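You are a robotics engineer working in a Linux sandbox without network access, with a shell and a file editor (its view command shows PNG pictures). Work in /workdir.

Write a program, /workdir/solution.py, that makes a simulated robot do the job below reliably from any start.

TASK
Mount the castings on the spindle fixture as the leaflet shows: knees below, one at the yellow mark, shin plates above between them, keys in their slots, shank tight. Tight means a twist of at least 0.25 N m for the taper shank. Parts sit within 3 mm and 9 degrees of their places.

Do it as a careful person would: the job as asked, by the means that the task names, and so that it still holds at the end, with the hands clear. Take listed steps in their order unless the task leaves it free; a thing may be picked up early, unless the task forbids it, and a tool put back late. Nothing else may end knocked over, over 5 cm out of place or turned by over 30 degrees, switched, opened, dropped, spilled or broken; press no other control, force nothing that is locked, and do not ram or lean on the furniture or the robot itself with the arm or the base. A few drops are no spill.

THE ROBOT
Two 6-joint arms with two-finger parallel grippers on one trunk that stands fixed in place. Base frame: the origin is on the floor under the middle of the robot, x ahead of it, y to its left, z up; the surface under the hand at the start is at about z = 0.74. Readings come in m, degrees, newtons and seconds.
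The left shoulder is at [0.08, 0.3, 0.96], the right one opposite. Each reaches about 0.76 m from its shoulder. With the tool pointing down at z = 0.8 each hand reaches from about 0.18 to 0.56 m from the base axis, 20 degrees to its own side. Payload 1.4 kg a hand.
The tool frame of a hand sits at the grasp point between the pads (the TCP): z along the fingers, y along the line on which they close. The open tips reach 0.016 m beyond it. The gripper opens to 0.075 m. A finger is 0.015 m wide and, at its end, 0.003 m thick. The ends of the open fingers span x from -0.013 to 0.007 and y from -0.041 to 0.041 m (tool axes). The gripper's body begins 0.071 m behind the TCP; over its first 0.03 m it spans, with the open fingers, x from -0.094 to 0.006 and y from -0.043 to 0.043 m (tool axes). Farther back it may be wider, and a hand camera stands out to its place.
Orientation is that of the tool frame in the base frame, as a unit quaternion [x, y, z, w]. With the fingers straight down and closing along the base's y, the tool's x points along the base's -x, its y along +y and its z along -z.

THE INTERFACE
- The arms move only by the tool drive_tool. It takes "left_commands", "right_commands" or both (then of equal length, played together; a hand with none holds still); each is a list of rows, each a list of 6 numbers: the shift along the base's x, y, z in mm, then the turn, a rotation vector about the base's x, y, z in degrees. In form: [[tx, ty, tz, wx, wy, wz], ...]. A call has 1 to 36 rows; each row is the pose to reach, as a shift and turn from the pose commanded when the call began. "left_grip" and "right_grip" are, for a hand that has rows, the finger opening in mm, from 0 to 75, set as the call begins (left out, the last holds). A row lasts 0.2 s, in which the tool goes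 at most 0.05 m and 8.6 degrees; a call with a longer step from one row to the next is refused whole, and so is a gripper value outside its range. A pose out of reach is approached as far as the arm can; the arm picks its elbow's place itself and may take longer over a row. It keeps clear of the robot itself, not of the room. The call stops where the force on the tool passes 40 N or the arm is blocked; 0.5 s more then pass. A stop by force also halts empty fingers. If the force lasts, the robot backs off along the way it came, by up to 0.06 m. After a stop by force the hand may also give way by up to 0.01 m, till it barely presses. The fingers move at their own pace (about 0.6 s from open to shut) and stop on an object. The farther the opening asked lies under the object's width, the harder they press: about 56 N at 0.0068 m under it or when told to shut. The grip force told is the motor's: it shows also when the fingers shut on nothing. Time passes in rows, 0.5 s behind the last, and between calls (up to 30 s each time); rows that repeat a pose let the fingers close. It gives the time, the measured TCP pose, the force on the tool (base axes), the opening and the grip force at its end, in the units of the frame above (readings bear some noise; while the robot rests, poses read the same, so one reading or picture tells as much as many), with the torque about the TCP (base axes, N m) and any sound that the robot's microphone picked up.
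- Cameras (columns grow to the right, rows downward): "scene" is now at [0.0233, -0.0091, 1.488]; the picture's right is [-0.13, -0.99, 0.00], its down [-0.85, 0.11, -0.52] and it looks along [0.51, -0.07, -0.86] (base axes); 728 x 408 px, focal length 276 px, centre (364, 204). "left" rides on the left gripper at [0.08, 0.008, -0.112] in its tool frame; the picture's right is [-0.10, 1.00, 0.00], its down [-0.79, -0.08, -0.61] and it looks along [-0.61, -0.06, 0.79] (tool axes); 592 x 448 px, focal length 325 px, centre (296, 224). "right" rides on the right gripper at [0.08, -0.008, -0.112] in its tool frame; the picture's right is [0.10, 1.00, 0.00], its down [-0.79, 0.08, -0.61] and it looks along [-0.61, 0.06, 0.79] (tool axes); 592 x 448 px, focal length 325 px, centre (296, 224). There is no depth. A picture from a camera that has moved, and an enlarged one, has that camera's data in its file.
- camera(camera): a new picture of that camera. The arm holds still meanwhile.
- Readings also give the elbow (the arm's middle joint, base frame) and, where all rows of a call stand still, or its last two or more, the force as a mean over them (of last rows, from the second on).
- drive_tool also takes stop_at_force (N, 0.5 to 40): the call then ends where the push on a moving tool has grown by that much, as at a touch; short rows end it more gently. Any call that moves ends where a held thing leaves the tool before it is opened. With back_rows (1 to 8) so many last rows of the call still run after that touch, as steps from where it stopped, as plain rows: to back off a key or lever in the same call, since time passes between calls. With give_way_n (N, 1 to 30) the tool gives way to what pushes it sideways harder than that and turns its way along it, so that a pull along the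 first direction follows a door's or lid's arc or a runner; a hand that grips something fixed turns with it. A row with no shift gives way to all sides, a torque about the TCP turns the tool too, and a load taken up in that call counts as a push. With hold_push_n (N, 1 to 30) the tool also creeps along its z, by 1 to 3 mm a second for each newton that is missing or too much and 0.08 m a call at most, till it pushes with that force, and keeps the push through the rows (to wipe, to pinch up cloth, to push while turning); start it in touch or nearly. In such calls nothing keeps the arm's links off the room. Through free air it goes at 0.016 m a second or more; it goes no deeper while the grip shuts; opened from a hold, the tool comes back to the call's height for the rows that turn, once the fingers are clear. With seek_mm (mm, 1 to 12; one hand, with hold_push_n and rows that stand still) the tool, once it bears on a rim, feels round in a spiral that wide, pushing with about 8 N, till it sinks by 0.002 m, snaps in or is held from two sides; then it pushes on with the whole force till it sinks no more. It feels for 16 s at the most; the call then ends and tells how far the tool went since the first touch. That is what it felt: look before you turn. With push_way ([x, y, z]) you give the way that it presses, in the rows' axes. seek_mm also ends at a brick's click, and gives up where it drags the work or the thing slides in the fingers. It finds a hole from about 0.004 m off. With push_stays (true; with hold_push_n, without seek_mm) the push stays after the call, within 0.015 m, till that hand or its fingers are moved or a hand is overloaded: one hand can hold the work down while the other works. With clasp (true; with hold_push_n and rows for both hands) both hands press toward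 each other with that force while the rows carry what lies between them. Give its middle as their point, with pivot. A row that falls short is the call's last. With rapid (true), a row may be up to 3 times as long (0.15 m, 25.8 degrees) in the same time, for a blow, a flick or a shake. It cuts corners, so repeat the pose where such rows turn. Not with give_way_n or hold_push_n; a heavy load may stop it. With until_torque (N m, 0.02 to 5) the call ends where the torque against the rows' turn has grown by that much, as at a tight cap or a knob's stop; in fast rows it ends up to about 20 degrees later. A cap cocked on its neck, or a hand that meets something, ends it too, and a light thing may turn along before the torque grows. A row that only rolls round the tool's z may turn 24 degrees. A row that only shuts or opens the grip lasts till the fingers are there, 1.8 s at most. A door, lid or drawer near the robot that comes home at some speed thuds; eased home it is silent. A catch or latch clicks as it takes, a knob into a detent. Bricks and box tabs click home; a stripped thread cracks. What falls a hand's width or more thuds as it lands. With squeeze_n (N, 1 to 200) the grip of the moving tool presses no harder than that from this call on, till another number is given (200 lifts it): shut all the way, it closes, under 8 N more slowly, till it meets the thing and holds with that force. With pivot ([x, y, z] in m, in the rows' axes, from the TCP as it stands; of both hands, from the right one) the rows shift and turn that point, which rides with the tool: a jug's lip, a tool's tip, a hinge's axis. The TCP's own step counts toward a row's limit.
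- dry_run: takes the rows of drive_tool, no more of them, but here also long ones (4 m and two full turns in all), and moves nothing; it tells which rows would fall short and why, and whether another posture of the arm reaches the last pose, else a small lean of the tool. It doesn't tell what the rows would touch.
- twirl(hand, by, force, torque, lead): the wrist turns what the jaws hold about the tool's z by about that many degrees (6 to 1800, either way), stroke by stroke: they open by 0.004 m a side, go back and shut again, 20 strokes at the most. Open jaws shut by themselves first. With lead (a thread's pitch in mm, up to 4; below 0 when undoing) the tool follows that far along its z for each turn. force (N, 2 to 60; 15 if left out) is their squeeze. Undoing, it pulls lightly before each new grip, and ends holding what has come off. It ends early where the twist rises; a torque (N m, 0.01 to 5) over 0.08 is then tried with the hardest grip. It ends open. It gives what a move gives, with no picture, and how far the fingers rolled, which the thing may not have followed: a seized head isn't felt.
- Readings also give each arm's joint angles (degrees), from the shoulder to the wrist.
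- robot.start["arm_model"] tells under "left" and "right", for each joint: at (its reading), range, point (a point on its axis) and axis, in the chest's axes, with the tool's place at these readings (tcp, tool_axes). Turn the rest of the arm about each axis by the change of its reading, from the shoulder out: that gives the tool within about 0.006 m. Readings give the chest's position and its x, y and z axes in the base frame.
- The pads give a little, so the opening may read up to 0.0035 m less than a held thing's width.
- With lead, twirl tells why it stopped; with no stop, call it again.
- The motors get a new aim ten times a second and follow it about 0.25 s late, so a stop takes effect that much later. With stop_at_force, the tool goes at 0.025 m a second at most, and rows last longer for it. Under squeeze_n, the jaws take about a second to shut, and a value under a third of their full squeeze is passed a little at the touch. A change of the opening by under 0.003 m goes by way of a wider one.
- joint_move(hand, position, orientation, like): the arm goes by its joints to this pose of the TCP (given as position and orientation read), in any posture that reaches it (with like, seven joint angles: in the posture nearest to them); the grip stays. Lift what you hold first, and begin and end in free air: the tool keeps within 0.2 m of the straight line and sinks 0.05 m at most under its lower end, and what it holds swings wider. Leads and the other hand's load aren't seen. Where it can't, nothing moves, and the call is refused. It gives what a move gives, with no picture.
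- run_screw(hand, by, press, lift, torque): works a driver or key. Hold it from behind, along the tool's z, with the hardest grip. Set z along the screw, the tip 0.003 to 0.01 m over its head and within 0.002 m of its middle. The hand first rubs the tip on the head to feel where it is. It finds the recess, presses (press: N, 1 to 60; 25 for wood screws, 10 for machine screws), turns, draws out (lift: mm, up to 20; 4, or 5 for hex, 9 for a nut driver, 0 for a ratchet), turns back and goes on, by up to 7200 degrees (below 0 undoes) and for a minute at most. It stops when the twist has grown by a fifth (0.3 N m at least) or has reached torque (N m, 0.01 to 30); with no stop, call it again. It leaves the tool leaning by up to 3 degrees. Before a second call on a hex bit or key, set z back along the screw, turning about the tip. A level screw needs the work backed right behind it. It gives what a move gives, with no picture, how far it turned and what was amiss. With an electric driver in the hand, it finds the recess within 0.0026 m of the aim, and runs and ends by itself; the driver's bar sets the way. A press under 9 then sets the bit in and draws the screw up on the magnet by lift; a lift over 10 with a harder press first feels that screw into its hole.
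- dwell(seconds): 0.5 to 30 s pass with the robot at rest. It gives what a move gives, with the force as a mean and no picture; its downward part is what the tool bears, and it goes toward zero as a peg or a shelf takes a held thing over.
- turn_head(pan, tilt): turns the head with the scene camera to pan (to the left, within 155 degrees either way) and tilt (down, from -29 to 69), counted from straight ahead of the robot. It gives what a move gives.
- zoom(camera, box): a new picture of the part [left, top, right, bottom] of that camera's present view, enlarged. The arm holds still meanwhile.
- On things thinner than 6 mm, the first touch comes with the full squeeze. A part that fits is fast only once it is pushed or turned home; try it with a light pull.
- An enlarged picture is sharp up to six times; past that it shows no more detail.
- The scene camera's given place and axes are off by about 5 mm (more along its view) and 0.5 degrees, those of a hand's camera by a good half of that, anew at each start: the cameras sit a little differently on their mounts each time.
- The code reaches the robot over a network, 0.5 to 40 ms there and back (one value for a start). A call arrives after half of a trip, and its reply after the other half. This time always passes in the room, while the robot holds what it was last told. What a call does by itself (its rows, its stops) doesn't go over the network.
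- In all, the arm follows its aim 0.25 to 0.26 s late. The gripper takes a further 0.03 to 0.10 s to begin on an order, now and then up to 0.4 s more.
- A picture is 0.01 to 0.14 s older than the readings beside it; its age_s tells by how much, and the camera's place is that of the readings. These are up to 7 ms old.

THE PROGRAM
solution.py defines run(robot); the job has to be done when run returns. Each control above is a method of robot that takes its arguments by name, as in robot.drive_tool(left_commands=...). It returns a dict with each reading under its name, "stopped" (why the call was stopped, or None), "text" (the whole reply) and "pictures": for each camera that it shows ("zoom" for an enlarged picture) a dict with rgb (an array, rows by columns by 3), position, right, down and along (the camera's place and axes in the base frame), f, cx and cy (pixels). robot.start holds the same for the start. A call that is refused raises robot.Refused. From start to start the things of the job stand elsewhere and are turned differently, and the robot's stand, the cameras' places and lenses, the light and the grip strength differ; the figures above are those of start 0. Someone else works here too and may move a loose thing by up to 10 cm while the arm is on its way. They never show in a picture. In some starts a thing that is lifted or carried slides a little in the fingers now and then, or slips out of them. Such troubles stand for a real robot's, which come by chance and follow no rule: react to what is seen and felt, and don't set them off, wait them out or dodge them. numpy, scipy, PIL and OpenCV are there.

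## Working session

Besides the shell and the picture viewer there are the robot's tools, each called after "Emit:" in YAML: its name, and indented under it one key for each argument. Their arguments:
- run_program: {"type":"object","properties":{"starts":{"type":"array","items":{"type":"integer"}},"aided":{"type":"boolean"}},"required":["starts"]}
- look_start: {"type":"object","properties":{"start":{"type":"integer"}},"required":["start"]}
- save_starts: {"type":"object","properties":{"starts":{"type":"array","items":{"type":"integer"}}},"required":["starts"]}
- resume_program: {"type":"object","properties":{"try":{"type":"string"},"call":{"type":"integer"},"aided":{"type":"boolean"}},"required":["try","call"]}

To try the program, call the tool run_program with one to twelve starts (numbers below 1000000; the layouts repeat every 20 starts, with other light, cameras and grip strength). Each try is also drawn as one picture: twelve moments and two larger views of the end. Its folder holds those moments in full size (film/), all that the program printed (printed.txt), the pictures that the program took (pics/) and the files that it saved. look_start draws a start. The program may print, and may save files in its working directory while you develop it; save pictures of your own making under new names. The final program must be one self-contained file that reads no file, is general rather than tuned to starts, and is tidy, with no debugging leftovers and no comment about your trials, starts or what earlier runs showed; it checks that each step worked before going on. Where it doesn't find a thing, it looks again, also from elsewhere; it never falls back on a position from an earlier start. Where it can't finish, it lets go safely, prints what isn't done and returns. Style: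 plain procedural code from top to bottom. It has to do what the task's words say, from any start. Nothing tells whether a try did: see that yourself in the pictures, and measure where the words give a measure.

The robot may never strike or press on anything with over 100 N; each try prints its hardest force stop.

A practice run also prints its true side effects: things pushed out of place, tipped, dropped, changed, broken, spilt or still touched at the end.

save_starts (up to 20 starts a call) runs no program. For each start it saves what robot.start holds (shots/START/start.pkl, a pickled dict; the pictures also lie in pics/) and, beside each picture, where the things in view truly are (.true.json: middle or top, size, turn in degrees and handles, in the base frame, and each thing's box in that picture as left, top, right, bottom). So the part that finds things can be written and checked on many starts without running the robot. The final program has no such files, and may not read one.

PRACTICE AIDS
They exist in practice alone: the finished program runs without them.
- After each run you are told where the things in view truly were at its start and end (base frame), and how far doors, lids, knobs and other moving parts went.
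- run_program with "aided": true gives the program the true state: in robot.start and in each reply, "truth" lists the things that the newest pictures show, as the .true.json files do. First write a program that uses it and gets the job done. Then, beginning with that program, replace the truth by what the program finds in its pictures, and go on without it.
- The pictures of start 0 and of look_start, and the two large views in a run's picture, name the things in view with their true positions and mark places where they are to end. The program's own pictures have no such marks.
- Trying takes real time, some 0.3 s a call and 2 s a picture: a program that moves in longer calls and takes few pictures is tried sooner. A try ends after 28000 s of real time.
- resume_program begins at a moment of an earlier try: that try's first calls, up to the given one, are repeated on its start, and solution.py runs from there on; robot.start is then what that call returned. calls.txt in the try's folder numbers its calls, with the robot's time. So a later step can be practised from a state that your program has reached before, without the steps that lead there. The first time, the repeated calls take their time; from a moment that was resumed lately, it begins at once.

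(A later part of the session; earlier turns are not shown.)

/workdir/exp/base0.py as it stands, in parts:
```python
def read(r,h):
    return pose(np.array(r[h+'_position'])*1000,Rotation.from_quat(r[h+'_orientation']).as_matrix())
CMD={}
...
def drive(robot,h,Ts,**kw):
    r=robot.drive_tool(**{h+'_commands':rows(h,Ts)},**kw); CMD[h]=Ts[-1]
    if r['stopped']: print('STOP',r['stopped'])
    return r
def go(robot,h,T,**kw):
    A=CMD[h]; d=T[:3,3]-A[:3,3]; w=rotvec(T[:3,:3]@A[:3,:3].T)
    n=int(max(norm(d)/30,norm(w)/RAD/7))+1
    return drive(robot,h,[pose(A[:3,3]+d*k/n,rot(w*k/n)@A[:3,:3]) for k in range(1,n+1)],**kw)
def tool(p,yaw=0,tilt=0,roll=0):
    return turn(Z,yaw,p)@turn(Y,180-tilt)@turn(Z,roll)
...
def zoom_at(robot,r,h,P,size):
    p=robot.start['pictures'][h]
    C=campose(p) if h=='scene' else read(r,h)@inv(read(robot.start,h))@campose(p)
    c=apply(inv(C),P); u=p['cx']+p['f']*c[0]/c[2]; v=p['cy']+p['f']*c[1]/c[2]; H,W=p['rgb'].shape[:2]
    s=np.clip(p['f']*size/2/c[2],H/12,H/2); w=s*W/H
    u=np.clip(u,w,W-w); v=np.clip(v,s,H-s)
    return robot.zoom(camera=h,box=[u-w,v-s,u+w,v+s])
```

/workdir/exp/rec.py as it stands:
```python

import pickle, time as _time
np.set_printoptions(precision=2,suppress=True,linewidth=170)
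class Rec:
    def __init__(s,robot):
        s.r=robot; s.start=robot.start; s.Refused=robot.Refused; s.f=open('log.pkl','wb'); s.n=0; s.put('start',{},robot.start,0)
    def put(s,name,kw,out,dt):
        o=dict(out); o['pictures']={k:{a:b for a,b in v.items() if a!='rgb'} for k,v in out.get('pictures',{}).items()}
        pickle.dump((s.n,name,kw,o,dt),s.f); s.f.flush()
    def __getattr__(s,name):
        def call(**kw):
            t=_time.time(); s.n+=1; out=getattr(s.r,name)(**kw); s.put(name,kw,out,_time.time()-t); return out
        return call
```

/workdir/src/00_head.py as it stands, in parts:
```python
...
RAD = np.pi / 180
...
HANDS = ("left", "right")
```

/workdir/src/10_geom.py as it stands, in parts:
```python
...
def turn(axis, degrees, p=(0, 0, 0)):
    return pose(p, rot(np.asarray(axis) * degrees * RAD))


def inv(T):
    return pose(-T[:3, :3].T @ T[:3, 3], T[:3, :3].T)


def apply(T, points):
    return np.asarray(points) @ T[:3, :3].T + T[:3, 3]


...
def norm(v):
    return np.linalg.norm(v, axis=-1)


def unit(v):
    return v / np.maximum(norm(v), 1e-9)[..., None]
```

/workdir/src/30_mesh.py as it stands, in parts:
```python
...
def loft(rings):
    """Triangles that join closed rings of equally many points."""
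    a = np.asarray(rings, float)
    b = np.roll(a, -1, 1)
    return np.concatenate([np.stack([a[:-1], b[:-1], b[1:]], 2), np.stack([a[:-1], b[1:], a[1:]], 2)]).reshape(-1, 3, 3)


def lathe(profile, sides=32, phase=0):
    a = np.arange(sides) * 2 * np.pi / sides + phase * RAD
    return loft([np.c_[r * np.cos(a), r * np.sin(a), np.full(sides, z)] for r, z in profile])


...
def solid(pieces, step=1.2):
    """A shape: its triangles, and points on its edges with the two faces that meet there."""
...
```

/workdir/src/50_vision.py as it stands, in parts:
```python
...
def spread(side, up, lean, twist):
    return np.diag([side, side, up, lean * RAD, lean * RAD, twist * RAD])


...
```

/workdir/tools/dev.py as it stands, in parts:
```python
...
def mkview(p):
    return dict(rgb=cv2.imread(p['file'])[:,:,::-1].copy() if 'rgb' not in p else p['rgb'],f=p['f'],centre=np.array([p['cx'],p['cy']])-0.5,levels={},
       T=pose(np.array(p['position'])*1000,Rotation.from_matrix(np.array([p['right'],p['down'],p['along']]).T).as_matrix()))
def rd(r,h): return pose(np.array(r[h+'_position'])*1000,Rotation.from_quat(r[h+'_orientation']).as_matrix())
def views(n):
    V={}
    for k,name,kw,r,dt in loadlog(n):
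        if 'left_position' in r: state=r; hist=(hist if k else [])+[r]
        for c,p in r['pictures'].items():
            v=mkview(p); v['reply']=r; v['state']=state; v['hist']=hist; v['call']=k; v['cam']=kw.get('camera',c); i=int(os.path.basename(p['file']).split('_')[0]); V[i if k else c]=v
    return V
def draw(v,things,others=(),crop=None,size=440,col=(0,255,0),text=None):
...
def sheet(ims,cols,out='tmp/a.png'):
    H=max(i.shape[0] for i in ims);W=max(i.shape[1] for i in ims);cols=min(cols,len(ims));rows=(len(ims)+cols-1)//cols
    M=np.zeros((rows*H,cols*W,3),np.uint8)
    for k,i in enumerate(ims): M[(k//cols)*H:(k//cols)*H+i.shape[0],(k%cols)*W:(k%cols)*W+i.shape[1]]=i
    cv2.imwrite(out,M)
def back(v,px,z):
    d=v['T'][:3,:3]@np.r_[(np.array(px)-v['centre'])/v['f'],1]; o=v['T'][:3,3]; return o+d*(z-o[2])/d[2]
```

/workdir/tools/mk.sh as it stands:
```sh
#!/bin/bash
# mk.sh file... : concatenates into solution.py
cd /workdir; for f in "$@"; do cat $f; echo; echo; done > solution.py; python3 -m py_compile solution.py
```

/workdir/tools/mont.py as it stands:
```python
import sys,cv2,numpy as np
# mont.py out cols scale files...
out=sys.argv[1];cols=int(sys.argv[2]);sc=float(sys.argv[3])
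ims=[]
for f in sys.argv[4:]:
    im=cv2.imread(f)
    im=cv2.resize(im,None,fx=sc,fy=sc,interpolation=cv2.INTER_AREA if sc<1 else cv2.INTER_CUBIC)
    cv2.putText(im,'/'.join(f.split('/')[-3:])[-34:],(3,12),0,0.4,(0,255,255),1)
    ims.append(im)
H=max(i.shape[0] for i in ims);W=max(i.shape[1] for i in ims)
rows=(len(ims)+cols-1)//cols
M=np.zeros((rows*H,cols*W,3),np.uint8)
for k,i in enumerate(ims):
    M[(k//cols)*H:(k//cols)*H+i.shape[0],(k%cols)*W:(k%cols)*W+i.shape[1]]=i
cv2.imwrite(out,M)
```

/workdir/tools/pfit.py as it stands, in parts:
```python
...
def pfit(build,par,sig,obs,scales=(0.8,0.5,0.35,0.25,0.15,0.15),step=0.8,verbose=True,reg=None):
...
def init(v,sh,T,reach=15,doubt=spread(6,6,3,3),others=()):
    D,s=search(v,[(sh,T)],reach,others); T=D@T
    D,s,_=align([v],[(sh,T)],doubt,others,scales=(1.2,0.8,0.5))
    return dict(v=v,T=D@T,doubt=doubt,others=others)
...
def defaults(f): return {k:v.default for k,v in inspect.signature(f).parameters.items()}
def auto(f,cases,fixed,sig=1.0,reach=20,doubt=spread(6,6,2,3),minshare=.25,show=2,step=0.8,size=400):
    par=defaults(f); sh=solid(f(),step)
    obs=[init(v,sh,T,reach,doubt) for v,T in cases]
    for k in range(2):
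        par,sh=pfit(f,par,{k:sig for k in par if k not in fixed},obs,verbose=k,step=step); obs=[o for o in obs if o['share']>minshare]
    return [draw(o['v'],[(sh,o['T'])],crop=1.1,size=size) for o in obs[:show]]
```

```bash
cd /workdir
cat > tmp/grip.py <<'E'
exec(open('/workdir/tools/pfit.py').read())
def hand(w=37.5,xa=6.7,xb=4.0,x0=-5.5,x2=-26,x3=-48,x4=-68,x5=-92,z2=-8,z3=-30,z4=-42,z5=-52,z6=-67,t0=2.7,t2=7,t3=17,t4=22,t5=26,r0=-71,r1=-86,ra=5,ry=43,mr=28.5,mz=-140,bz=-107,bx=-93,by=17,k=12,kx=-10,kz=-61):
    fr=lambda z: xa+(xb-xa)*(16-z)/83
    st=[(z6,x5,t5),(z5,x5,t5),(z4,x4,t4),(z3,x3,t3),(z2,x2,t2),(16,x0,t0)]
    rings=[[(fr(z),w+t,z),(x,w+t,z),(x,w,z),(fr(z),w,z)] for z,x,t in st]
    f=loft([[np.mean(rings[0],0)]*4,*rings,[np.mean(rings[-1],0)]*4])
    return [f,(f*(1,-1,1))[:,::-1],box((-88-ra,-ry,r1),(ra,ry,r0)),lathe([(0,mz),(mr,mz),(mr,r1)],24)-(44,0,0),box((bx,-by,bz),(-70,by,r1+1)),box((kx,-w-1,z6),(xb,k,kz))]
V=views(6); sh=solid(hand(),1.2); par=defaults(hand)
obs=[init(V[i],sh,rd(V[i]['state'],'right'),30,spread(6,6,3,3)) for i in (4,8,13,11,6)]
W=views((5,17)); obs+=[init(W[i],sh,rd(W[i]['state'],'right'),30,spread(6,6,3,3)) for i in (213,215)]
own=[]
for s in range(20):
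    st=pickle.load(open(f'shots/{s}/start.pkl','rb'))
    for h in HANDS:
        v=mkview(st['pictures'][h]); T=rd(st,h); o=init(v,sh,T,10,spread(3,3,.3,.3)); o['mask']=lambda px: px[:,1]<350; o['R']=T; own.append(o)
for k in range(3):
    par,sh=pfit(hand,par,{k:3 for k in par if k not in('w','xa')},obs+own[:12],step=1.2,scales=(1.2,.8,.5,.5,.35),verbose=k==2)
sheet([draw(dict(o['v'],rgb=(255*(o['v']['rgb']/255.)**.6).astype('u1')),[(sh,o['T'])],crop=1.0,size=500) for o in obs[:4]+own[:2]],3)
E
python3 tmp/grip.py
cat > tmp/cast.py <<'E'
exec(open('/workdir/tools/pfit.py').read())
V=views(4); W=views(6)
v=V[57]; T=turn(Z,-7,(468,260,0)); 
m=(v['rgb'][...,0].astype(int)-v['rgb'][...,1]<35).astype('u1'); n,lab=cv2.connectedComponents(m); c=cv2.findContours((lab==lab[230,290]).astype('u1'),0,1)[0][0][:,0]
P=apply(inv(T),np.array([back(v,p,792) for p in c]))[:,:2]; print(P.min(0),P.max(0)); P-=(P.min(0)+P.max(0))/2
a=np.arctan2(P[:,1],P[:,0])/RAD
print([(k,round(float(norm(P[abs(abs(a)-k)<1.5]).mean()),1)) for k in range(0,181,10)])
sheet([cv2.resize(W[19]['rgb'][20:420,130:450,::-1][::-1,::-1],None,fx=2,fy=2),cv2.resize(cv2.imread('runs/001_start0/pics/007_zoom.png')[110:260,220:360],None,fx=4,fy=4)],2,'tmp/b.png')
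E
python3 tmp/cast.py
```

```text
xb=5.81(0.06) x0=-5.97(0.07) x2=-33.35(0.31) x3=-43.76(0.25) x4=-69.20(0.23) x5=-94.06(0.08) z2=-16.07(0.37) z3=-29.44(0.23) z4=-46.82(0.13) z5=-53.61(0.09) z6=-69.62(0.08) t0=0.03(0.03) t2=6.76(0.10) t3=11.68(0.10) t4=18.59(0.07) t5=20.29(0.04) r0=-67.49(0.09) r1=-86.15(0.08) ra=-7.28(0.07) ry=36.30(0.08) mr=28.12(0.03) mz=-141.55(0.11) bz=-107.96(0.10) bx=-92.34(0.06) by=13.54(0.04) k=-1.11(0.13) kx=-0.80(2.39) kz=-65.02(0.08) | share [0.52 0.4  0.58 0.43 0.43 0.39 0.45 0.43 0.47 0.48 0.49 0.42 0.42 0.45 0.47 0.49 0.47 0.42 0.46]
[-20.54 -31.81] [17.55 28.29]
[(0, 13.4), (10, 14.2), (20, 15.9), (30, 19.9), (40, 23.8), (50, 26.0), (60, 27.8), (70, 29.1), (80, 29.9), (90, 29.9), (100, 29.2), (110, 27.9), (120, 26.1), (130, 24.2), (140, 22.5), (150, 21.0), (160, 19.8), (170, 19.1), (180, 18.9)]
```

View /workdir/tmp/a.png

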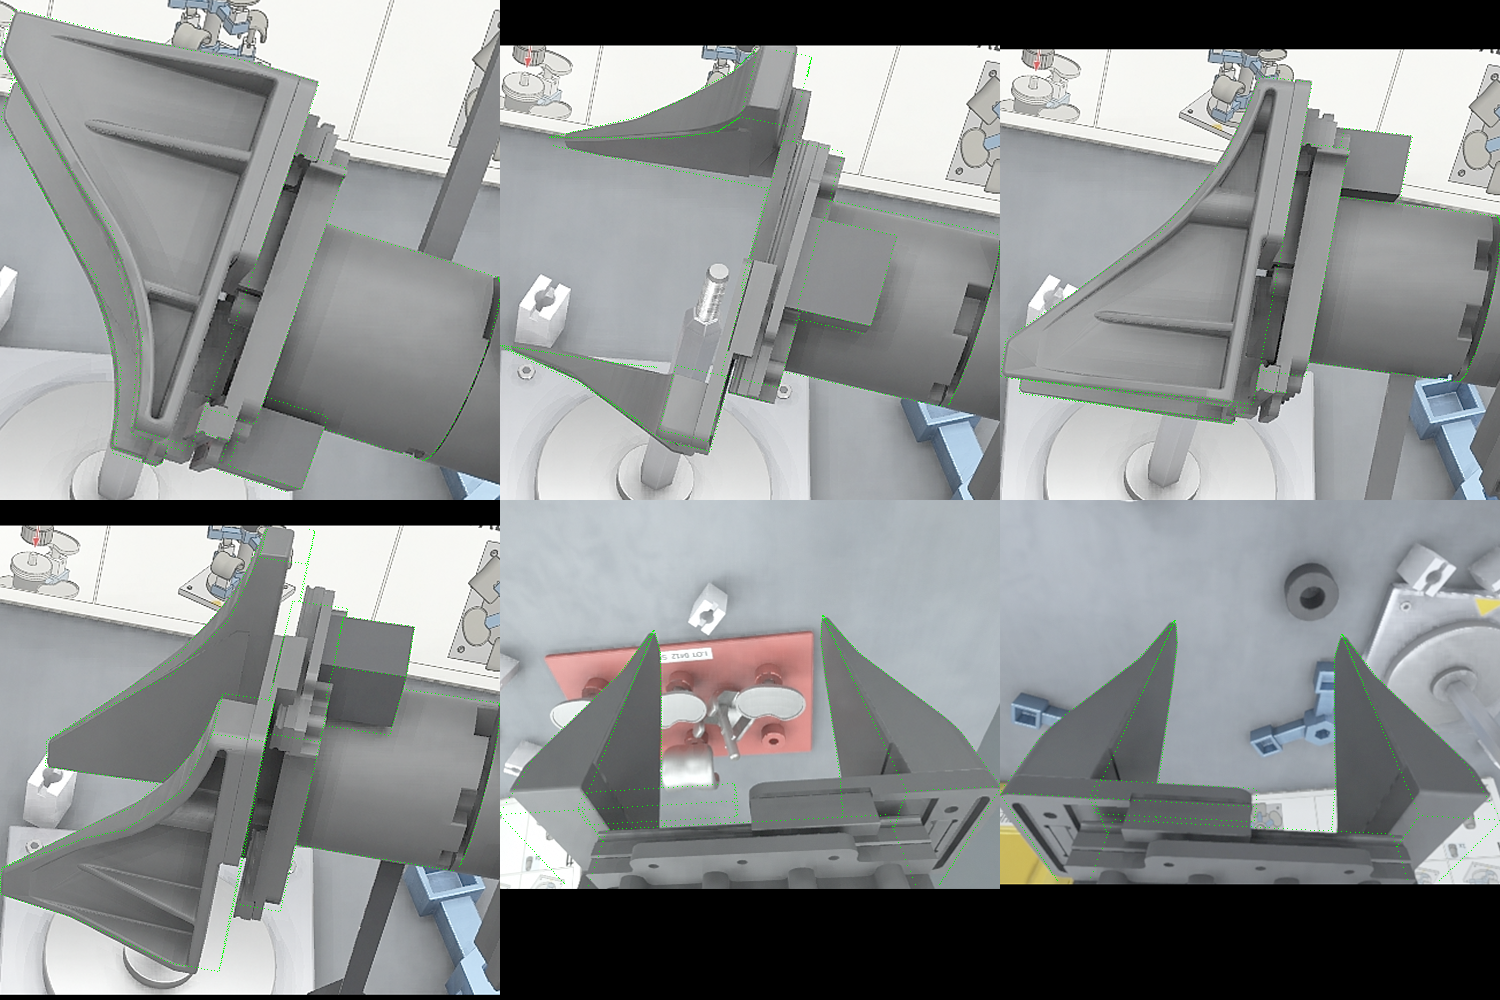

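View /workdir/tmp/b.png

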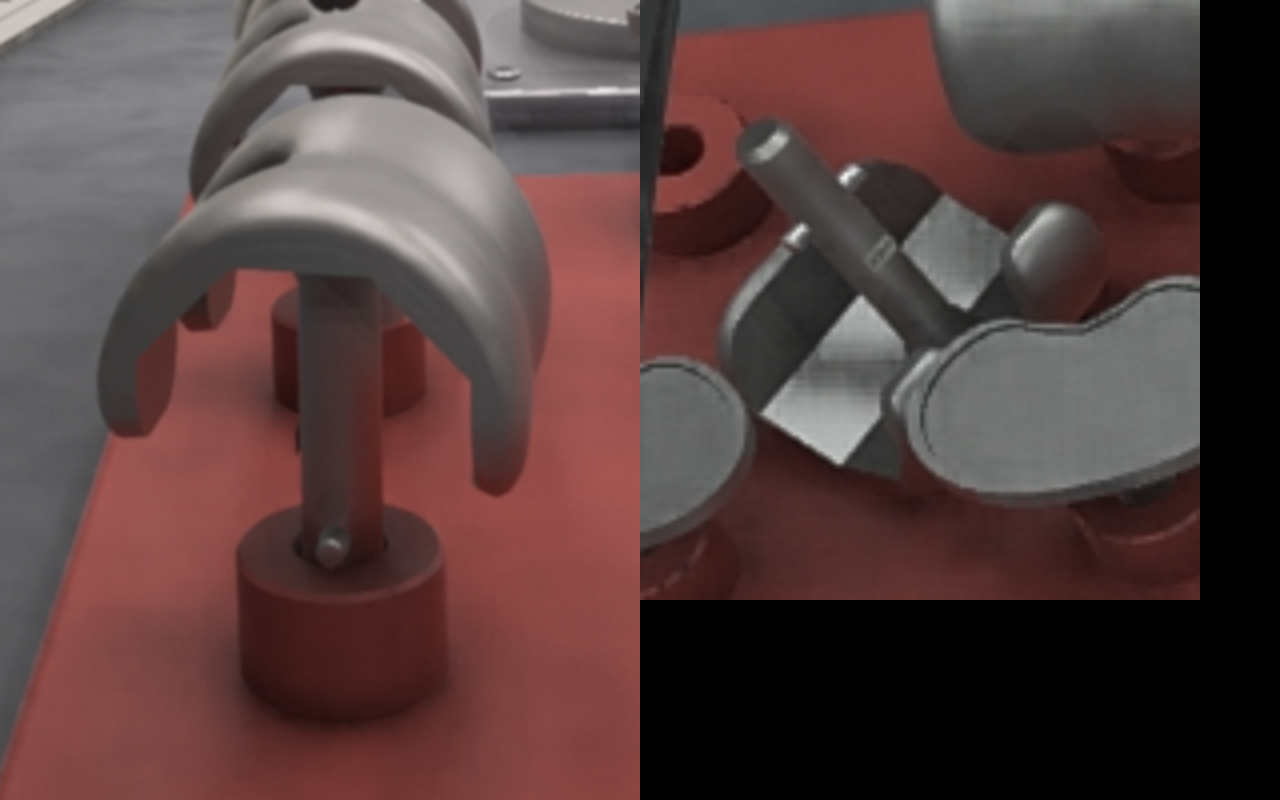

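```bash
cd /workdir; python3 - <<'E'
s=open('exp/base0.py').read()
s=s.replace("    if r['stopped']: print('STOP',r['stopped'])","    if r['stopped'] or 'out of reach' in r['text']: print('STOP',r['stopped']); CMD[h]=read(r,h)")
open('exp/base0.py','w').write(s)
E
cat > exp/e4.py <<'E'
def run(robot):
    robot=Rec(robot)
    for h in HANDS: CMD[h]=read(robot.start,h)
    r=go(robot,'right',tool((330,-110,1040),55,50),right_grip=0)
    h='left'; E=np.array([11,9,-1.])
    for P in ((548,263,808),(468,260,794)):
        P=P-E
        r=go(robot,h,tool(P+Z*70,-9,20),left_grip=75)
        r=go(robot,h,tool(P+Z*10,-9,20));r=go(robot,h,tool(P,-9,20)); zoom_at(robot,r,h,P-Z*15,110)
        r=drive(robot,h,[CMD[h]],left_grip=0); print(r['left_grip_width'],r['left_grasp_force'],r['time_s']); zoom_at(robot,r,h,P-Z*15,110)
        r=go(robot,h,tool(P+Z*100,-9,20))
        Q=np.array([380,40,1000.])
        for yaw,tilt,roll in((-40,20,0),(-40,20,60),(-40,20,110),(-40,20,-50),(-40,20,-105),(-70,80,-100),(-70,80,-50),(-70,80,0),(-70,80,90)):
            T=tool(Q,yaw,tilt,roll)
            r=go(robot,h,T); zoom_at(robot,r,'right',apply(T,(8,0,22))+(15,0,0),125)
        zoom_at(robot,r,h,apply(T,(5,0,15)),90); print(r['left_grip_width'])
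        go(robot,h,tool((400,450,900),20,20)); go(robot,h,tool((P[0]-100,500,P[2]-5),20,20)); drive(robot,h,[CMD[h]],left_grip=75); r=go(robot,h,tool((400,450,900),20,20))
    zoom_at(robot,r,h,(410,500,760),200)
E
tools/mk.sh src/00* src/10* src/20* exp/rec.py exp/base0.py exp/e4.py
```

```text
(no output)
```

Emit:
run_program:
  starts: [17]
  aided: true

```text
start 17: the program ran to its end; ended at 81 s after 62 calls; force stops 0; side effects: none; picture: runs/007_start17/film.png
truly, at the start (base frame, m): star deck middle [0.466, -0.274, 0.752], turned 108.0 degrees; socket bush middle [0.331, 0.119, 0.757], turned -111.0 degrees; small knee casting middle [0.548, 0.263, 0.781], turned -97.0 degrees; socket bush middle [0.386, 0.132, 0.757], turned 103.0 degrees; small knee casting middle [0.551, 0.178, 0.781], turned -89.0 degrees; socket bush middle [0.552, -0.037, 0.757], turned -26.0 degrees; small knee casting middle [0.554, 0.093, 0.781], turned -81.0 degrees; star deck middle [0.53, -0.535, 0.752], turned 52.0 degrees; socket bush middle [0.356, 0.317, 0.757], turned -159.0 degrees; small shin plate middle [0.468, 0.26, 0.77], turned -97.0 degrees; socket bush middle [0.47, 0.017, 0.757], turned 77.0 degrees; small shin plate middle [0.471, 0.175, 0.77], turned -89.0 degrees; socket bush middle [0.303, 0.359, 0.757], turned -44.0 degrees; small shin plate middle [0.474, 0.09, 0.77], turned -81.0 degrees; spacer tube middle [0.314, -0.185, 0.772], turned 127.0 degrees; collar middle [0.301, -0.307, 0.751], turned -14.0 degrees
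truly, at the end (base frame, m): star deck middle [0.466, -0.274, 0.752], turned 108.0 degrees; socket bush middle [0.331, 0.119, 0.757], turned -111.0 degrees; small knee casting middle [0.303, 0.417, 0.759], turned -52.0 degrees; socket bush middle [0.386, 0.132, 0.757], turned 103.0 degrees; small knee casting middle [0.532, 0.185, 0.781], turned -84.0 degrees; socket bush middle [0.552, -0.037, 0.757], turned -26.0 degrees; small knee casting middle [0.542, 0.1, 0.781], turned -76.0 degrees; star deck middle [0.53, -0.535, 0.752], turned 52.0 degrees; socket bush middle [0.356, 0.317, 0.757], turned -159.0 degrees; small shin plate middle [0.442, 0.259, 0.77], turned -80.0 degrees; socket bush middle [0.47, 0.017, 0.757], turned 77.0 degrees; small shin plate middle [0.453, 0.175, 0.77], turned -84.0 degrees; socket bush middle [0.303, 0.359, 0.757], turned -44.0 degrees; small shin plate middle [0.463, 0.09, 0.77], turned -76.0 degrees; spacer tube middle [0.314, -0.185, 0.772], turned 127.0 degrees; collar middle [0.301, -0.307, 0.751], turned -14.0 degrees
0.0504 49.6 7.5
0.0504
0.0 38.0 46.8
0.0
```

```bash
cd /workdir; R=$(ls -d runs/* | tail -1)/pics; python3 tools/mont.py tmp/b.png 5 0.6 $R/*zoom.png
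```

```text
(no output)
```

View /workdir/tmp/b.png

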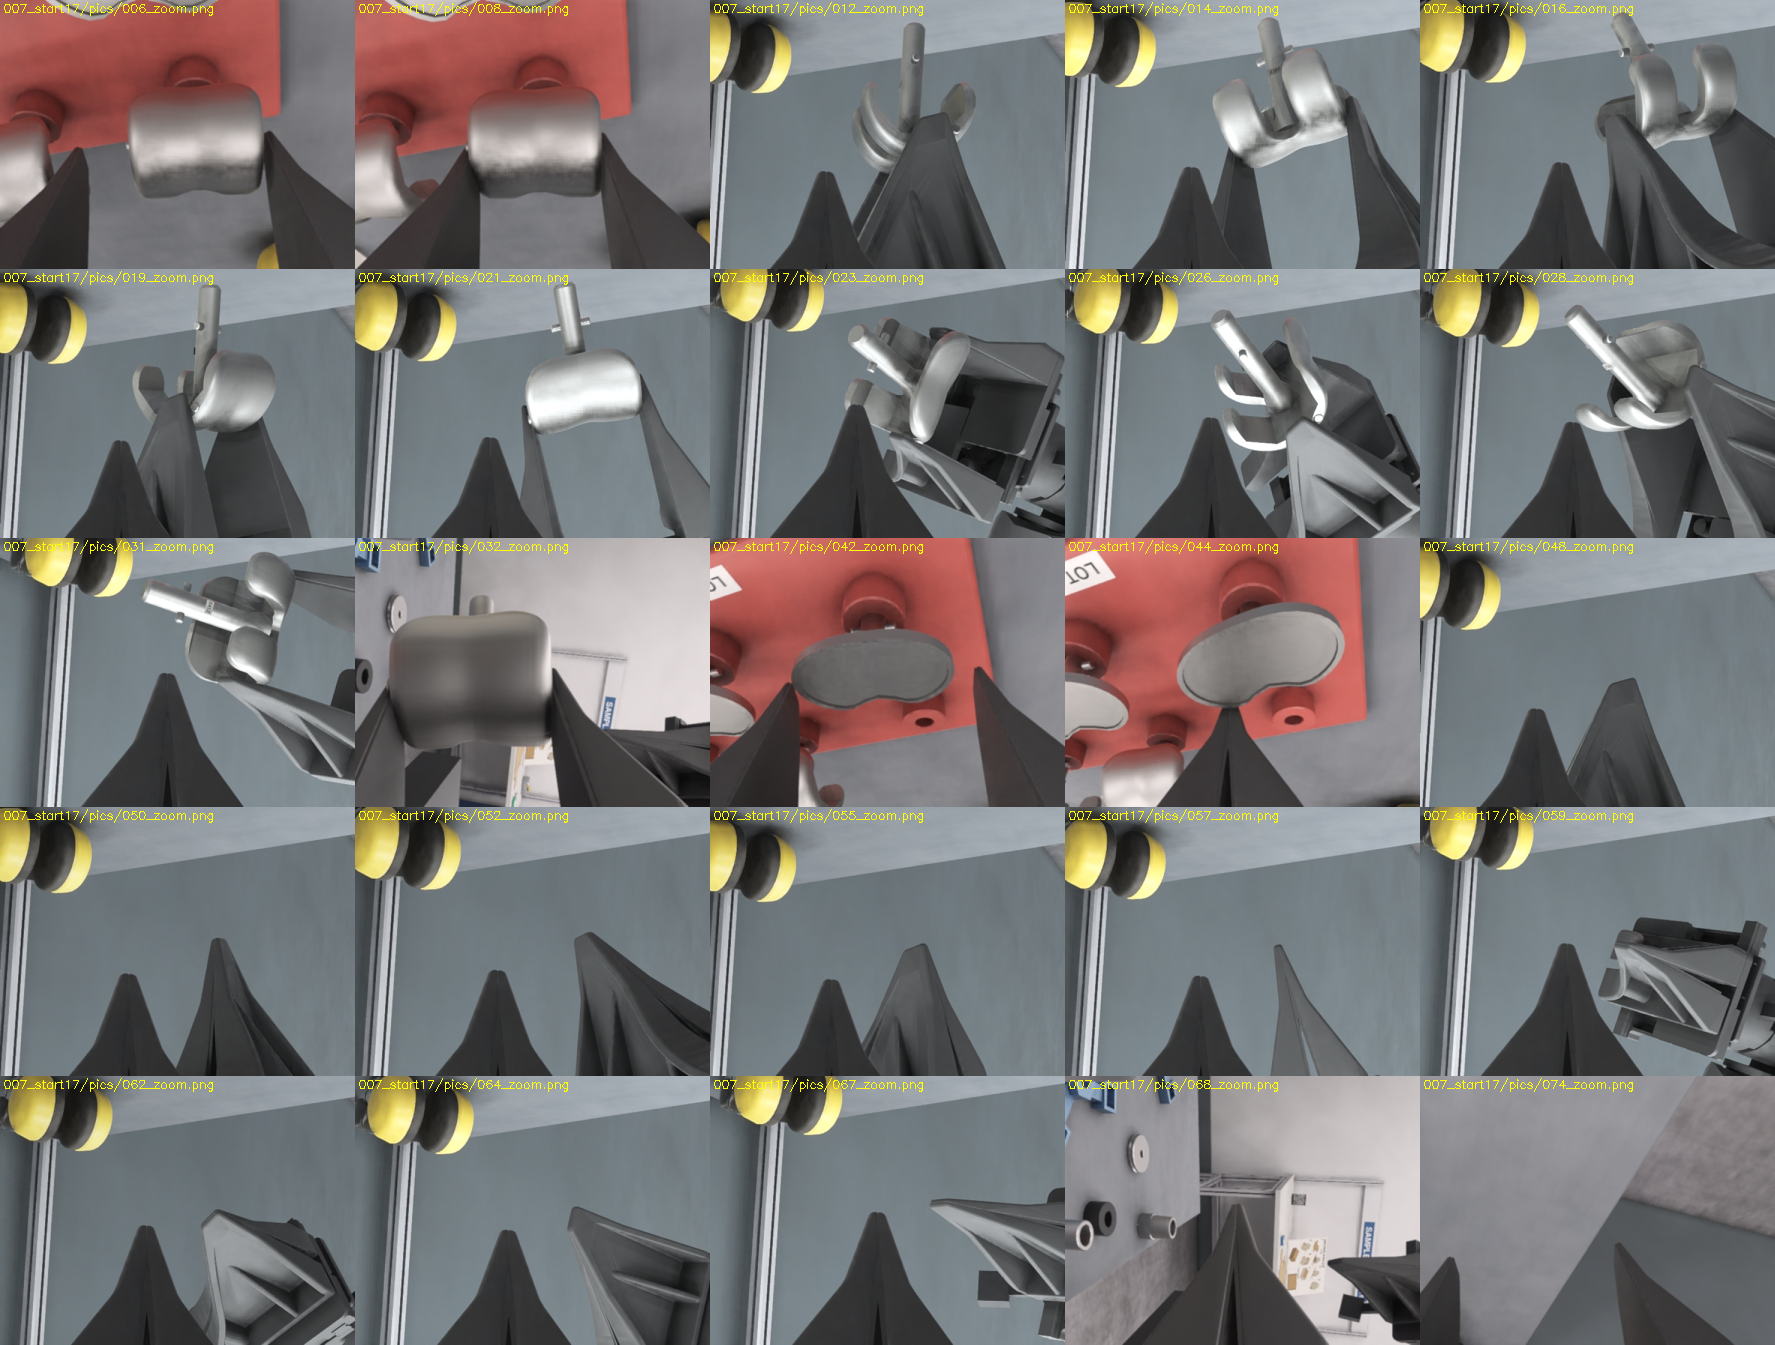

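```bash
cd /workdir
cat > tmp/cast.py <<'E'
exec(open('/workdir/tools/pfit.py').read())
V=views(4); W=views(6); K=views(7)
TAB=np.array([(-18.5,33,-21,33,12,0),(-18.5,35,-23,35,19,0),(-18.5,39,-24.3,39,23,0),(-18.5,44,-24.3,44,24.5,0),(-18.5,48,-22.5,50,25,0),(-15,51.5,-19,56,25,0),(-11,55.5,-14,61,25,0),(-7,59.5,-8,64.5,25,0),(0,59.5,0,66,25,0),(6,59.5,6,65.3,25,0),(9,59.5,10,64,25,5.5),(13,56,16,60.5,25,7),(17,52.6,20.5,56,25,7),(20,50,23.5,51,24.7,7),(20,45,24.4,45,24,7.3),(20,41.5,23.5,41.5,22,9),(20,40,21.5,40,18,13)],float)
U=np.array([0,.08,.25,.5,.75,.92,1])
def stem(r,top,c,kz,kr,kl):
    return [lathe([(0,0),(r-c,0),(r,c),(r,top)],20),apply(turn(X,90,(0,0,kz)),lathe([(0,-kl),(kr,-kl),(kr,kl),(0,kl)],12))]
def knee(**p):
    rings=[]
    for i in range(len(TAB)):
        xi,zi,xo,zo,w,n=[p[f'{c}{i}'] for c in 'abcdwn']
        t=np.hypot(xo-xi,zo-zi); d=np.array([p['g'],.93*p['g'],.5*p['g'],0,p['e1'],p['e2'],p['e3']] if TAB[i,5]==0 else [p['f3'],p['f2'],p['f1'],0,p['e1'],p['e2'],p['e3']])
        k=np.r_[1-d,0,0]; y=n+(w-n)*np.r_[U,1,0]
        rings.append(np.c_[xi+(xo-xi)*k,y,zi+(zo-zi)*k])
    first=rings[0].copy(); first[:,[0,2]]=rings[0][-1,[0,2]]; last=rings[-1].copy(); last[:,[0,2]]=rings[-1][-1,[0,2]]
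    f=loft([first,*rings,last])[:,::-1]; f=f[(f[...,1]>0).any(1)]
    return [f,(f*(1,-1,1))[:,::-1],*stem(p['r'],60,p['c'],p['kz'],p['kr'],p['kl'])]
par={f'{c}{i}':TAB[i,j] for i in range(len(TAB)) for j,c in enumerate('abcdwn')}; sig={k:1.2 for k,v in par.items() if not(k[0]=='n' and v==0)}
ex=dict(g=.3,e1=.05,e2=.25,e3=.6,f1=.1,f2=.3,f3=.6); par.update(ex,r=4.8,c=1,kz=17,kr=1.5,kl=9); sig.update({k:.1 for k in ex},r=.3,c=.2,kz=2,kr=.2,kl=1); sig['d8']=.01
sh=solid(knee(**par),.8)
T0=turn(Z,-7,(548,263,748))
obs=[init(v,sh,T0,25,spread(6,6,3,3)) for v in (W[19],W[25],V[55],K[6])]
o=init(K[8],sh,T0,25); G=inv(rd(K[8]['state'],'left'))@o['T']
o=init(K[32],sh,rd(K[32]['state'],'left')@G,10,spread(5,5,8,8)); G=inv(rd(K[32]['state'],'left'))@o['T']; obs.append(o)
exec(open('tmp/grip.py').read().split('V=views')[0].split('\n',1)[1])
g=lambda w: solid(hand(w=w,x0=-8,xa=8,xb=7,x2=-28),3)
for i in (12,14,16,19,21,26,28,31):
    v=K[i]; T=rd(v['state'],'left')@G; o=init(v,sh,T,35,spread(8,8,6,6)); o=init(v,sh,o['T'],3,spread(8,8,6,6),others=[(g(25.5),o['T']@inv(G)),(g(0.1),rd(v['state'],'right'))]); obs.append(o)
for k in range(3):
    par2,sh=pfit(knee,par,sig,obs,verbose=0,scales=(.8,.6,.5,.35,.35,.25,.15))
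    par={n:(par[n]+par2[n])/2 if k==0 else par2[n] for n in par}
print(np.array([o['share'] for o in obs]))
print([tuple(round(float(par[f'{c}{i}']),1) for c in 'abcdwn') for i in range(len(TAB))]); print({k:round(float(par[k]),2) for k in [*ex,'r','c','kz','kr','kl']})
sheet([draw(o['v'],[(sh,o['T'])],o['others'],crop=1.1,size=400) for o in obs[:2]+obs[3:]],4)
E
time python3 tmp/cast.py
```

```text
[0.25 0.23 0.17 0.27 0.3  0.42 0.44 0.46 0.45 0.5  0.29 0.43 0.4 ]
[(-19.3, 30.1, -20.0, 29.4, 14.2, 0.0), (-18.4, 34.8, -22.5, 31.8, 21.8, 0.0), (-18.6, 43.9, -23.5, 35.3, 25.7, 0.0), (-16.5, 54.9, -25.4, 41.3, 26.3, 0.0), (-16.5, 52.8, -23.5, 49.8, 26.2, 0.0), (-18.3, 47.2, -15.9, 61.6, 26.1, 0.0), (-16.8, 55.5, -15.2, 60.9, 25.6, 0.0), (-7.3, 61.6, -8.4, 64.9, 25.3, 0.0), (5.3, 63.3, -4.0, 66.0, 25.5, 0.0), (7.2, 58.4, 0.4, 66.3, 27.0, 0.0), (11.6, 60.9, 10.5, 63.2, 25.0, 7.7), (14.5, 58.0, 15.6, 59.6, 25.4, 7.5), (18.6, 53.4, 20.1, 54.7, 25.1, 7.5), (21.5, 47.3, 23.7, 45.9, 25.2, 7.3), (20.1, 47.8, 23.8, 38.9, 26.2, 6.2), (18.2, 40.7, 22.1, 36.1, 24.5, 8.1), (18.2, 37.2, 18.1, 36.6, 21.6, 10.9)]
{'g': 0.47, 'e1': -0.01, 'e2': 0.2, 'e3': 1.02, 'f1': 0.05, 'f2': 0.26, 'f3': 1.03, 'r': 5.03, 'c': 1.59, 'kz': 18.39, 'kr': 1.7, 'kl': 8.62}
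real	0m14.915s
user	0m13.205s
sys	0m1.683s
```

View /workdir/tmp/a.png

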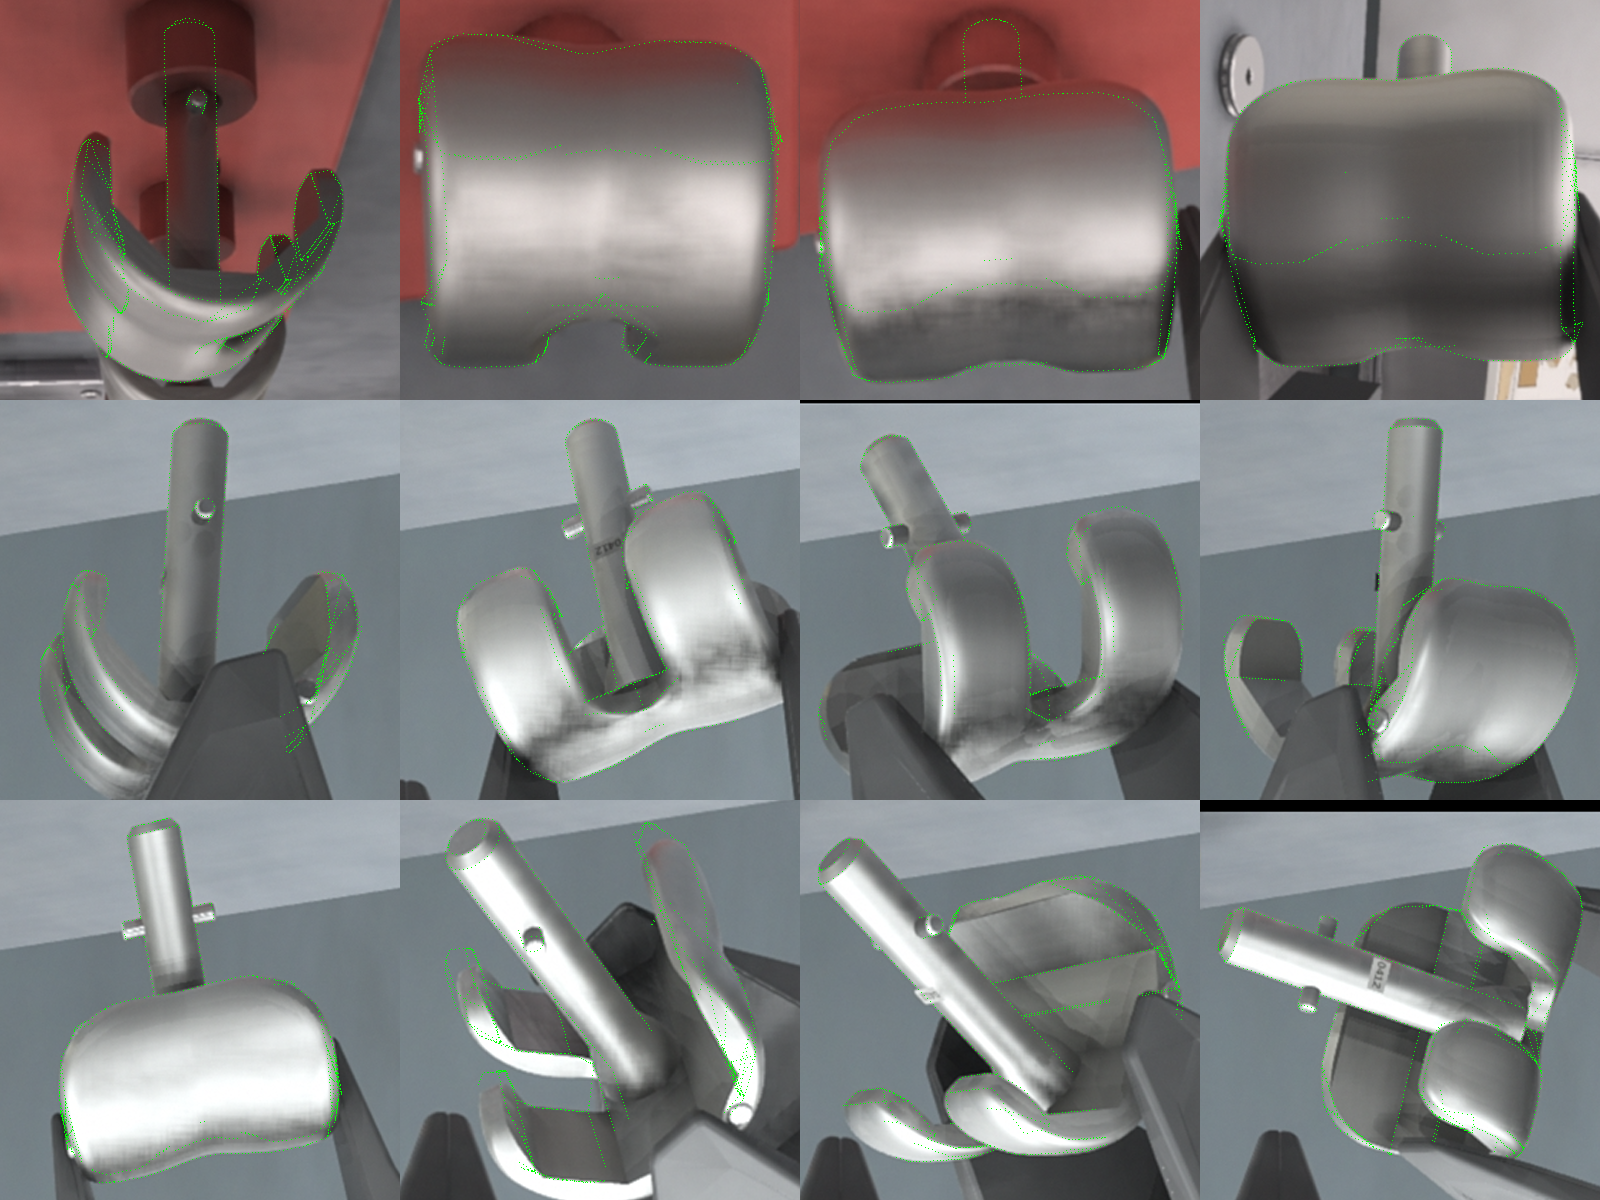

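```bash
cd /workdir; cat > tmp/cast.py <<'E'
exec(open('/workdir/tools/pfit.py').read())
from scipy.interpolate import CubicSpline
V=views(4); W=views(6); K=views(7)
def stem(top,kz,r=5,c=1.5,kr=1.6,kl=8.7):
    return [lathe([(0,0),(r-c,0),(r,c),*top],20),apply(turn(X,90,(0,0,kz)),lathe([(0,-kl),(kr,-kl),(kr,kl),(0,kl)],12))]
def knee(xa=-18.5,z0=32,z1=48,x2=-7,zt=59.5,x3=9,xp=20,z4=50,z5=39,R0=24.5,R1=24.8,R2=24.5,R3=24,R4=24,R5=24,R6=24,w0=13,w1=20,w2=24,w=25.2,w3=24,w4=21,n1=5,n2=7.3,n3=8,n4=11,g0=1.5,g1=2.5,e1=.05,e2=.25,e3=.75,f1=.05,f2=.25,f3=.7,t0=.5,t1=.6,kz=18.3,sn=2.75):
    s=np.array([0,.12,.4,.7,1,1.25,1.5,1.75,2,2.25,2.5,sn,3,3.25,3.5,3.75,4,4.4,4.8,5])
    inner=np.c_[np.interp(s,range(6),[xa,xa,x2,x3,xp,xp]),np.interp(s,range(6),[z0,z1,zt,zt,z4,z5])]-(0,42)
    thick=CubicSpline([-120,-80,-40,0,35,70,100],[R0,R1,R2,R3,R4,R5,R6])(np.arctan2(*inner.T)/RAD)-norm(inner); thick[0]*=t0; thick[-1]*=t1
    ws=[w0,w1,w2]+[w]*15+[w3,w4]; ns=[0]*12+[n1]+[n2]*5+[n3,n4]; gs=np.interp(s,[0,.4,1,2],[0,g0*.5,g0,g1]); rings=[]
    for p,t,b,n,g in zip(inner,thick,ws,ns,gs):
        drop=np.r_[np.multiply(t,(f3,f2,f1)) if n else np.multiply(g,(1,.9,.5)),0,np.multiply(t,(e1,e2,e3,1,1))]
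        x,z=(p+unit(p)*(t-drop)[:,None]).T
        rings.append(np.c_[x,n+(b-n)*np.array([0,.08,.25,.55,.78,.93,1,1,0]),z+42])
    ends=[np.where([1,0,1],r[-1],r) for r in (rings[0],rings[-1])]
    f=loft([ends[0],*rings,ends[1]])[:,::-1]; f=f[(f[...,1]>0).any(1)]
    return [f,(f*(1,-1,1))[:,::-1],*stem([(5,60)],kz)]
par=defaults(knee); sig={k:.08 if k[0] in 'eft' or k=='sn' else 1.0 for k in par}; sig['R3']=.01
sh=solid(knee(),.8)
T0=turn(Z,-7,(548,263,748)); cup=solid([lathe([(12,0),(12,15),(5.5,15),(5.5,0)])],2)
obs=[init(v,sh,T0,25,spread(6,6,3,3)) for v in (W[19],W[25],V[55],K[6],V[58],W[31])]
for o in obs: o['others']=[(cup,o['T'])]; o['doubt']=spread(6,6,1.5,2)
o=init(K[8],sh,T0,25); G=inv(rd(K[8]['state'],'left'))@o['T']
o=init(K[32],sh,rd(K[32]['state'],'left')@G,10,spread(5,5,8,8)); G=inv(rd(K[32]['state'],'left'))@o['T']; obs.append(o)
exec(open('tmp/grip.py').read().split('V=views')[0].split('\n',1)[1])
g=lambda w: solid(hand(w=w,x0=-8,xa=8,xb=7,x2=-28),3)
for i in (12,14,16,19,21,26,28,31):
    v=K[i]; T=rd(v['state'],'left')@G; o=init(v,sh,T,35,spread(8,8,6,6)); o=init(v,sh,o['T'],3,spread(8,8,6,6),others=[(g(25.5),o['T']@inv(G)),(g(0.1),rd(v['state'],'right'))]); obs.append(o)
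for k in range(3): par2,sh=pfit(knee,par if k<2 else par2,sig,obs,verbose=k==2,scales=(.8,.6,.5,.35,.35,.25,.15))
print(sh['corners'].min(0),sh['corners'].max(0))
ims=[draw(o['v'],[(sh,o['T'])],o['others'],crop=1.1,size=380) for o in [obs[i] for i in(0,1,3,6,7,8,12,13)]]
def shin(x=-.5,r0=13.4,r1=14.2,r2=15.9,r3=19.7,r4=23.5,r5=25.7,r6=27.4,r7=28.7,r8=29.5,r9=29.5,r10=28.8,r11=27.5,r12=25.8,r13=23.9,r14=22.2,r15=20.7,r16=19.5,r17=18.8,r18=18.6,zb=39,rim=2,d=1.2,kz=18.3,rb=7,zc=28):
    r=np.array([r0,r1,r2,r3,r4,r5,r6,r7,r8,r9,r10,r11,r12,r13,r14,r15,r16,r17,r18]); r=np.r_[r,r[-2:0:-1]]; a=np.arange(36)*10*RAD
    edge=np.c_[r*np.cos(a)+x,r*np.sin(a)]; inn=edge-rim*unit(np.roll(edge,-1,0)-np.roll(edge,1,0))[:,::-1]*(1,-1)
    return [loft([np.c_[p,np.full(36,z)] for p,z in((edge*0,zb),(edge,zb),(edge,44),(inn,44),(inn,44-d),(inn*0,44-d))]),*stem([(5,zc),(rb,zb)],kz)]
par=defaults(shin); sh=solid(shin(),.8); T0=turn(Z,-7,(468,260,748))
obs=[init(v,sh,T0,25,spread(6,6,3,3)) for v in (V[54],V[62],V[48],V[57],W[21],V[50],V[69])]+[init(V[49],sh,turn(Z,1,(471,175,748)),25)]
for o in obs: o['others']=[(cup,o['T'])]; o['doubt']=spread(6,6,2,2)
for k in range(2): par,sh=pfit(shin,par,{k:.3 if k[1:].isdigit() else 1 for k in par if k not in('r9','kz')},obs,verbose=k)
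print(sh['corners'].min(0),sh['corners'].max(0))
ims+=[draw(o['v'],[(sh,o['T'])],o['others'],crop=1.1,size=380) for o in obs[:3]]
def bush(a=9.5,b=12,s=2.2,zs=28,ro=6.3,ri=5.4,c=1):
    def half(r):
        t=np.linspace(1,-1,7)*np.arccos(s/r); return np.c_[r*np.cos(t),-r*np.sin(t)]
    out=np.array([(s,-b),(a,-b),(a,-4),(a,0),(a,4),(a,b),(s,b)])
    def ring(p,z):
        p=np.c_[p[[0,*range(7),6]],[min(z,zs)]+[z]*7+[min(z,zs)]]; return np.r_[p,p*(-1,-1,1)]
    return [loft([ring(out*0,0),ring(out,0),ring(out,zs),ring(out,34),ring(half(ro),34),ring(half(ro),zs),ring(half(ro),10),ring(out*0,10)])]
B=views((5,17)); B1=views((5,1)); ids=[i for i in B if isinstance(i,int)][73:79]; cases=[]
for j,(x,y,a) in enumerate(((331,119,-111),(386,132,103),(356,317,-159))): cases+=[(B[i],turn(Z,a+90,(x,y,740))) for i in ids[2*j:2*j+1]]
cases+=[(B1[173],turn(Z,72+90,(369,384,740))),(V[16],turn(Z,77+90,(470,17,740))),(V[16],turn(Z,-26+90,(552,-37,740))),(V[68],turn(Z,-26+90,(552,-37,740)))]
ims+=auto(bush,cases[4:5]+cases[:3]+cases[5:],['ri','c'],.5,reach=25,show=3,size=380)
def tray(a=80,b=128,h=8,r=12,ch=23,ri=5.6,px=40,py=85,x0=0):
    return [box((-a+x0,-b,0),(a+x0,b,h))]+[lathe([(r+1,h),(r,h),(r,ch),(ri,ch),(ri,h)],24)+(i*px,j*py,0) for i in(-1,1) for j in(-1,0,1)]
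T0=turn(Z,2,(511,176.5,740))
ims+=auto(tray,[(V[69],T0),(V['left'],T0),(W[21],T0),(V[62],T0),(W[19],T0)],['px','py','ri'],3,reach=25,show=2,size=380,step=2,minshare=.1)
sheet(ims,4)
E
time python3 tmp/cast.py
```

```text
xa=-18.40(0.05) z0=30.68(0.07) z1=47.82(0.07) x2=-7.81(0.08) zt=59.00(0.07) x3=6.54(0.08) xp=22.34(0.05) z4=49.54(0.08) z5=35.99(0.08) R0=24.05(0.06) R1=24.46(0.05) R2=23.93(0.07) R3=24.00(0.01) R4=24.22(0.06) R5=23.61(0.06) R6=23.58(0.09) w0=14.81(0.24) w1=18.50(0.10) w2=24.40(0.06) w=25.78(0.03) w3=24.42(0.10) w4=16.10(0.34) n1=7.22(0.15) n2=6.18(0.03) n3=8.25(0.10) n4=11.14(0.21) g0=1.99(0.13) g1=2.12(0.05) e1=0.02(0.01) e2=0.15(0.01) e3=0.90(0.02) f1=0.04(0.01) f2=0.21(0.01) f3=1.11(0.03) t0=0.52(0.02) t1=0.63(0.08) kz=18.25(0.05) sn=2.93(0.01) | share [0.36 0.28 0.24 0.41 0.28 0.29 0.33 0.42 0.41 0.37 0.25 0.43 0.37 0.46 0.4 ]
[-24.5  -25.78   0.  ] [23.34 25.78 65.96]
x=-0.95(0.09) r0=13.13(0.15) r1=14.25(0.12) r2=15.82(0.13) r3=19.77(0.15) r4=23.89(0.11) r5=25.58(0.10) r6=27.30(0.09) r7=28.57(0.08) r8=29.58(0.08) r10=28.88(0.07) r11=27.63(0.08) r12=25.88(0.09) r13=23.97(0.10) r14=22.13(0.09) r15=20.65(0.10) r16=19.48(0.09) r17=18.75(0.09) r18=18.54(0.10) zb=39.67(0.03) rim=-0.06(0.02) d=-0.02(0.02) rb=6.80(0.28) zc=28.47(0.71) | share [0.75 0.75 0.29 0.59 0.75 0.16 0.85 0.24]
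[-19.56 -29.56   0.  ] [17.41 29.56 44.02]
a=9.53(0.04) b=12.04(0.05) s=2.38(0.02) zs=27.85(0.09) ro=5.86(0.03) | share [0.68 0.69 0.68 0.69 0.67 0.68]
a=79.26(0.07) b=127.35(0.09) h=5.88(0.12) r=12.68(0.02) ch=20.77(0.12) x0=-0.91(0.06) | share [0.46 0.45 0.32 0.35 0.19]
real	0m18.312s
user	0m16.016s
sys	0m2.128s
```

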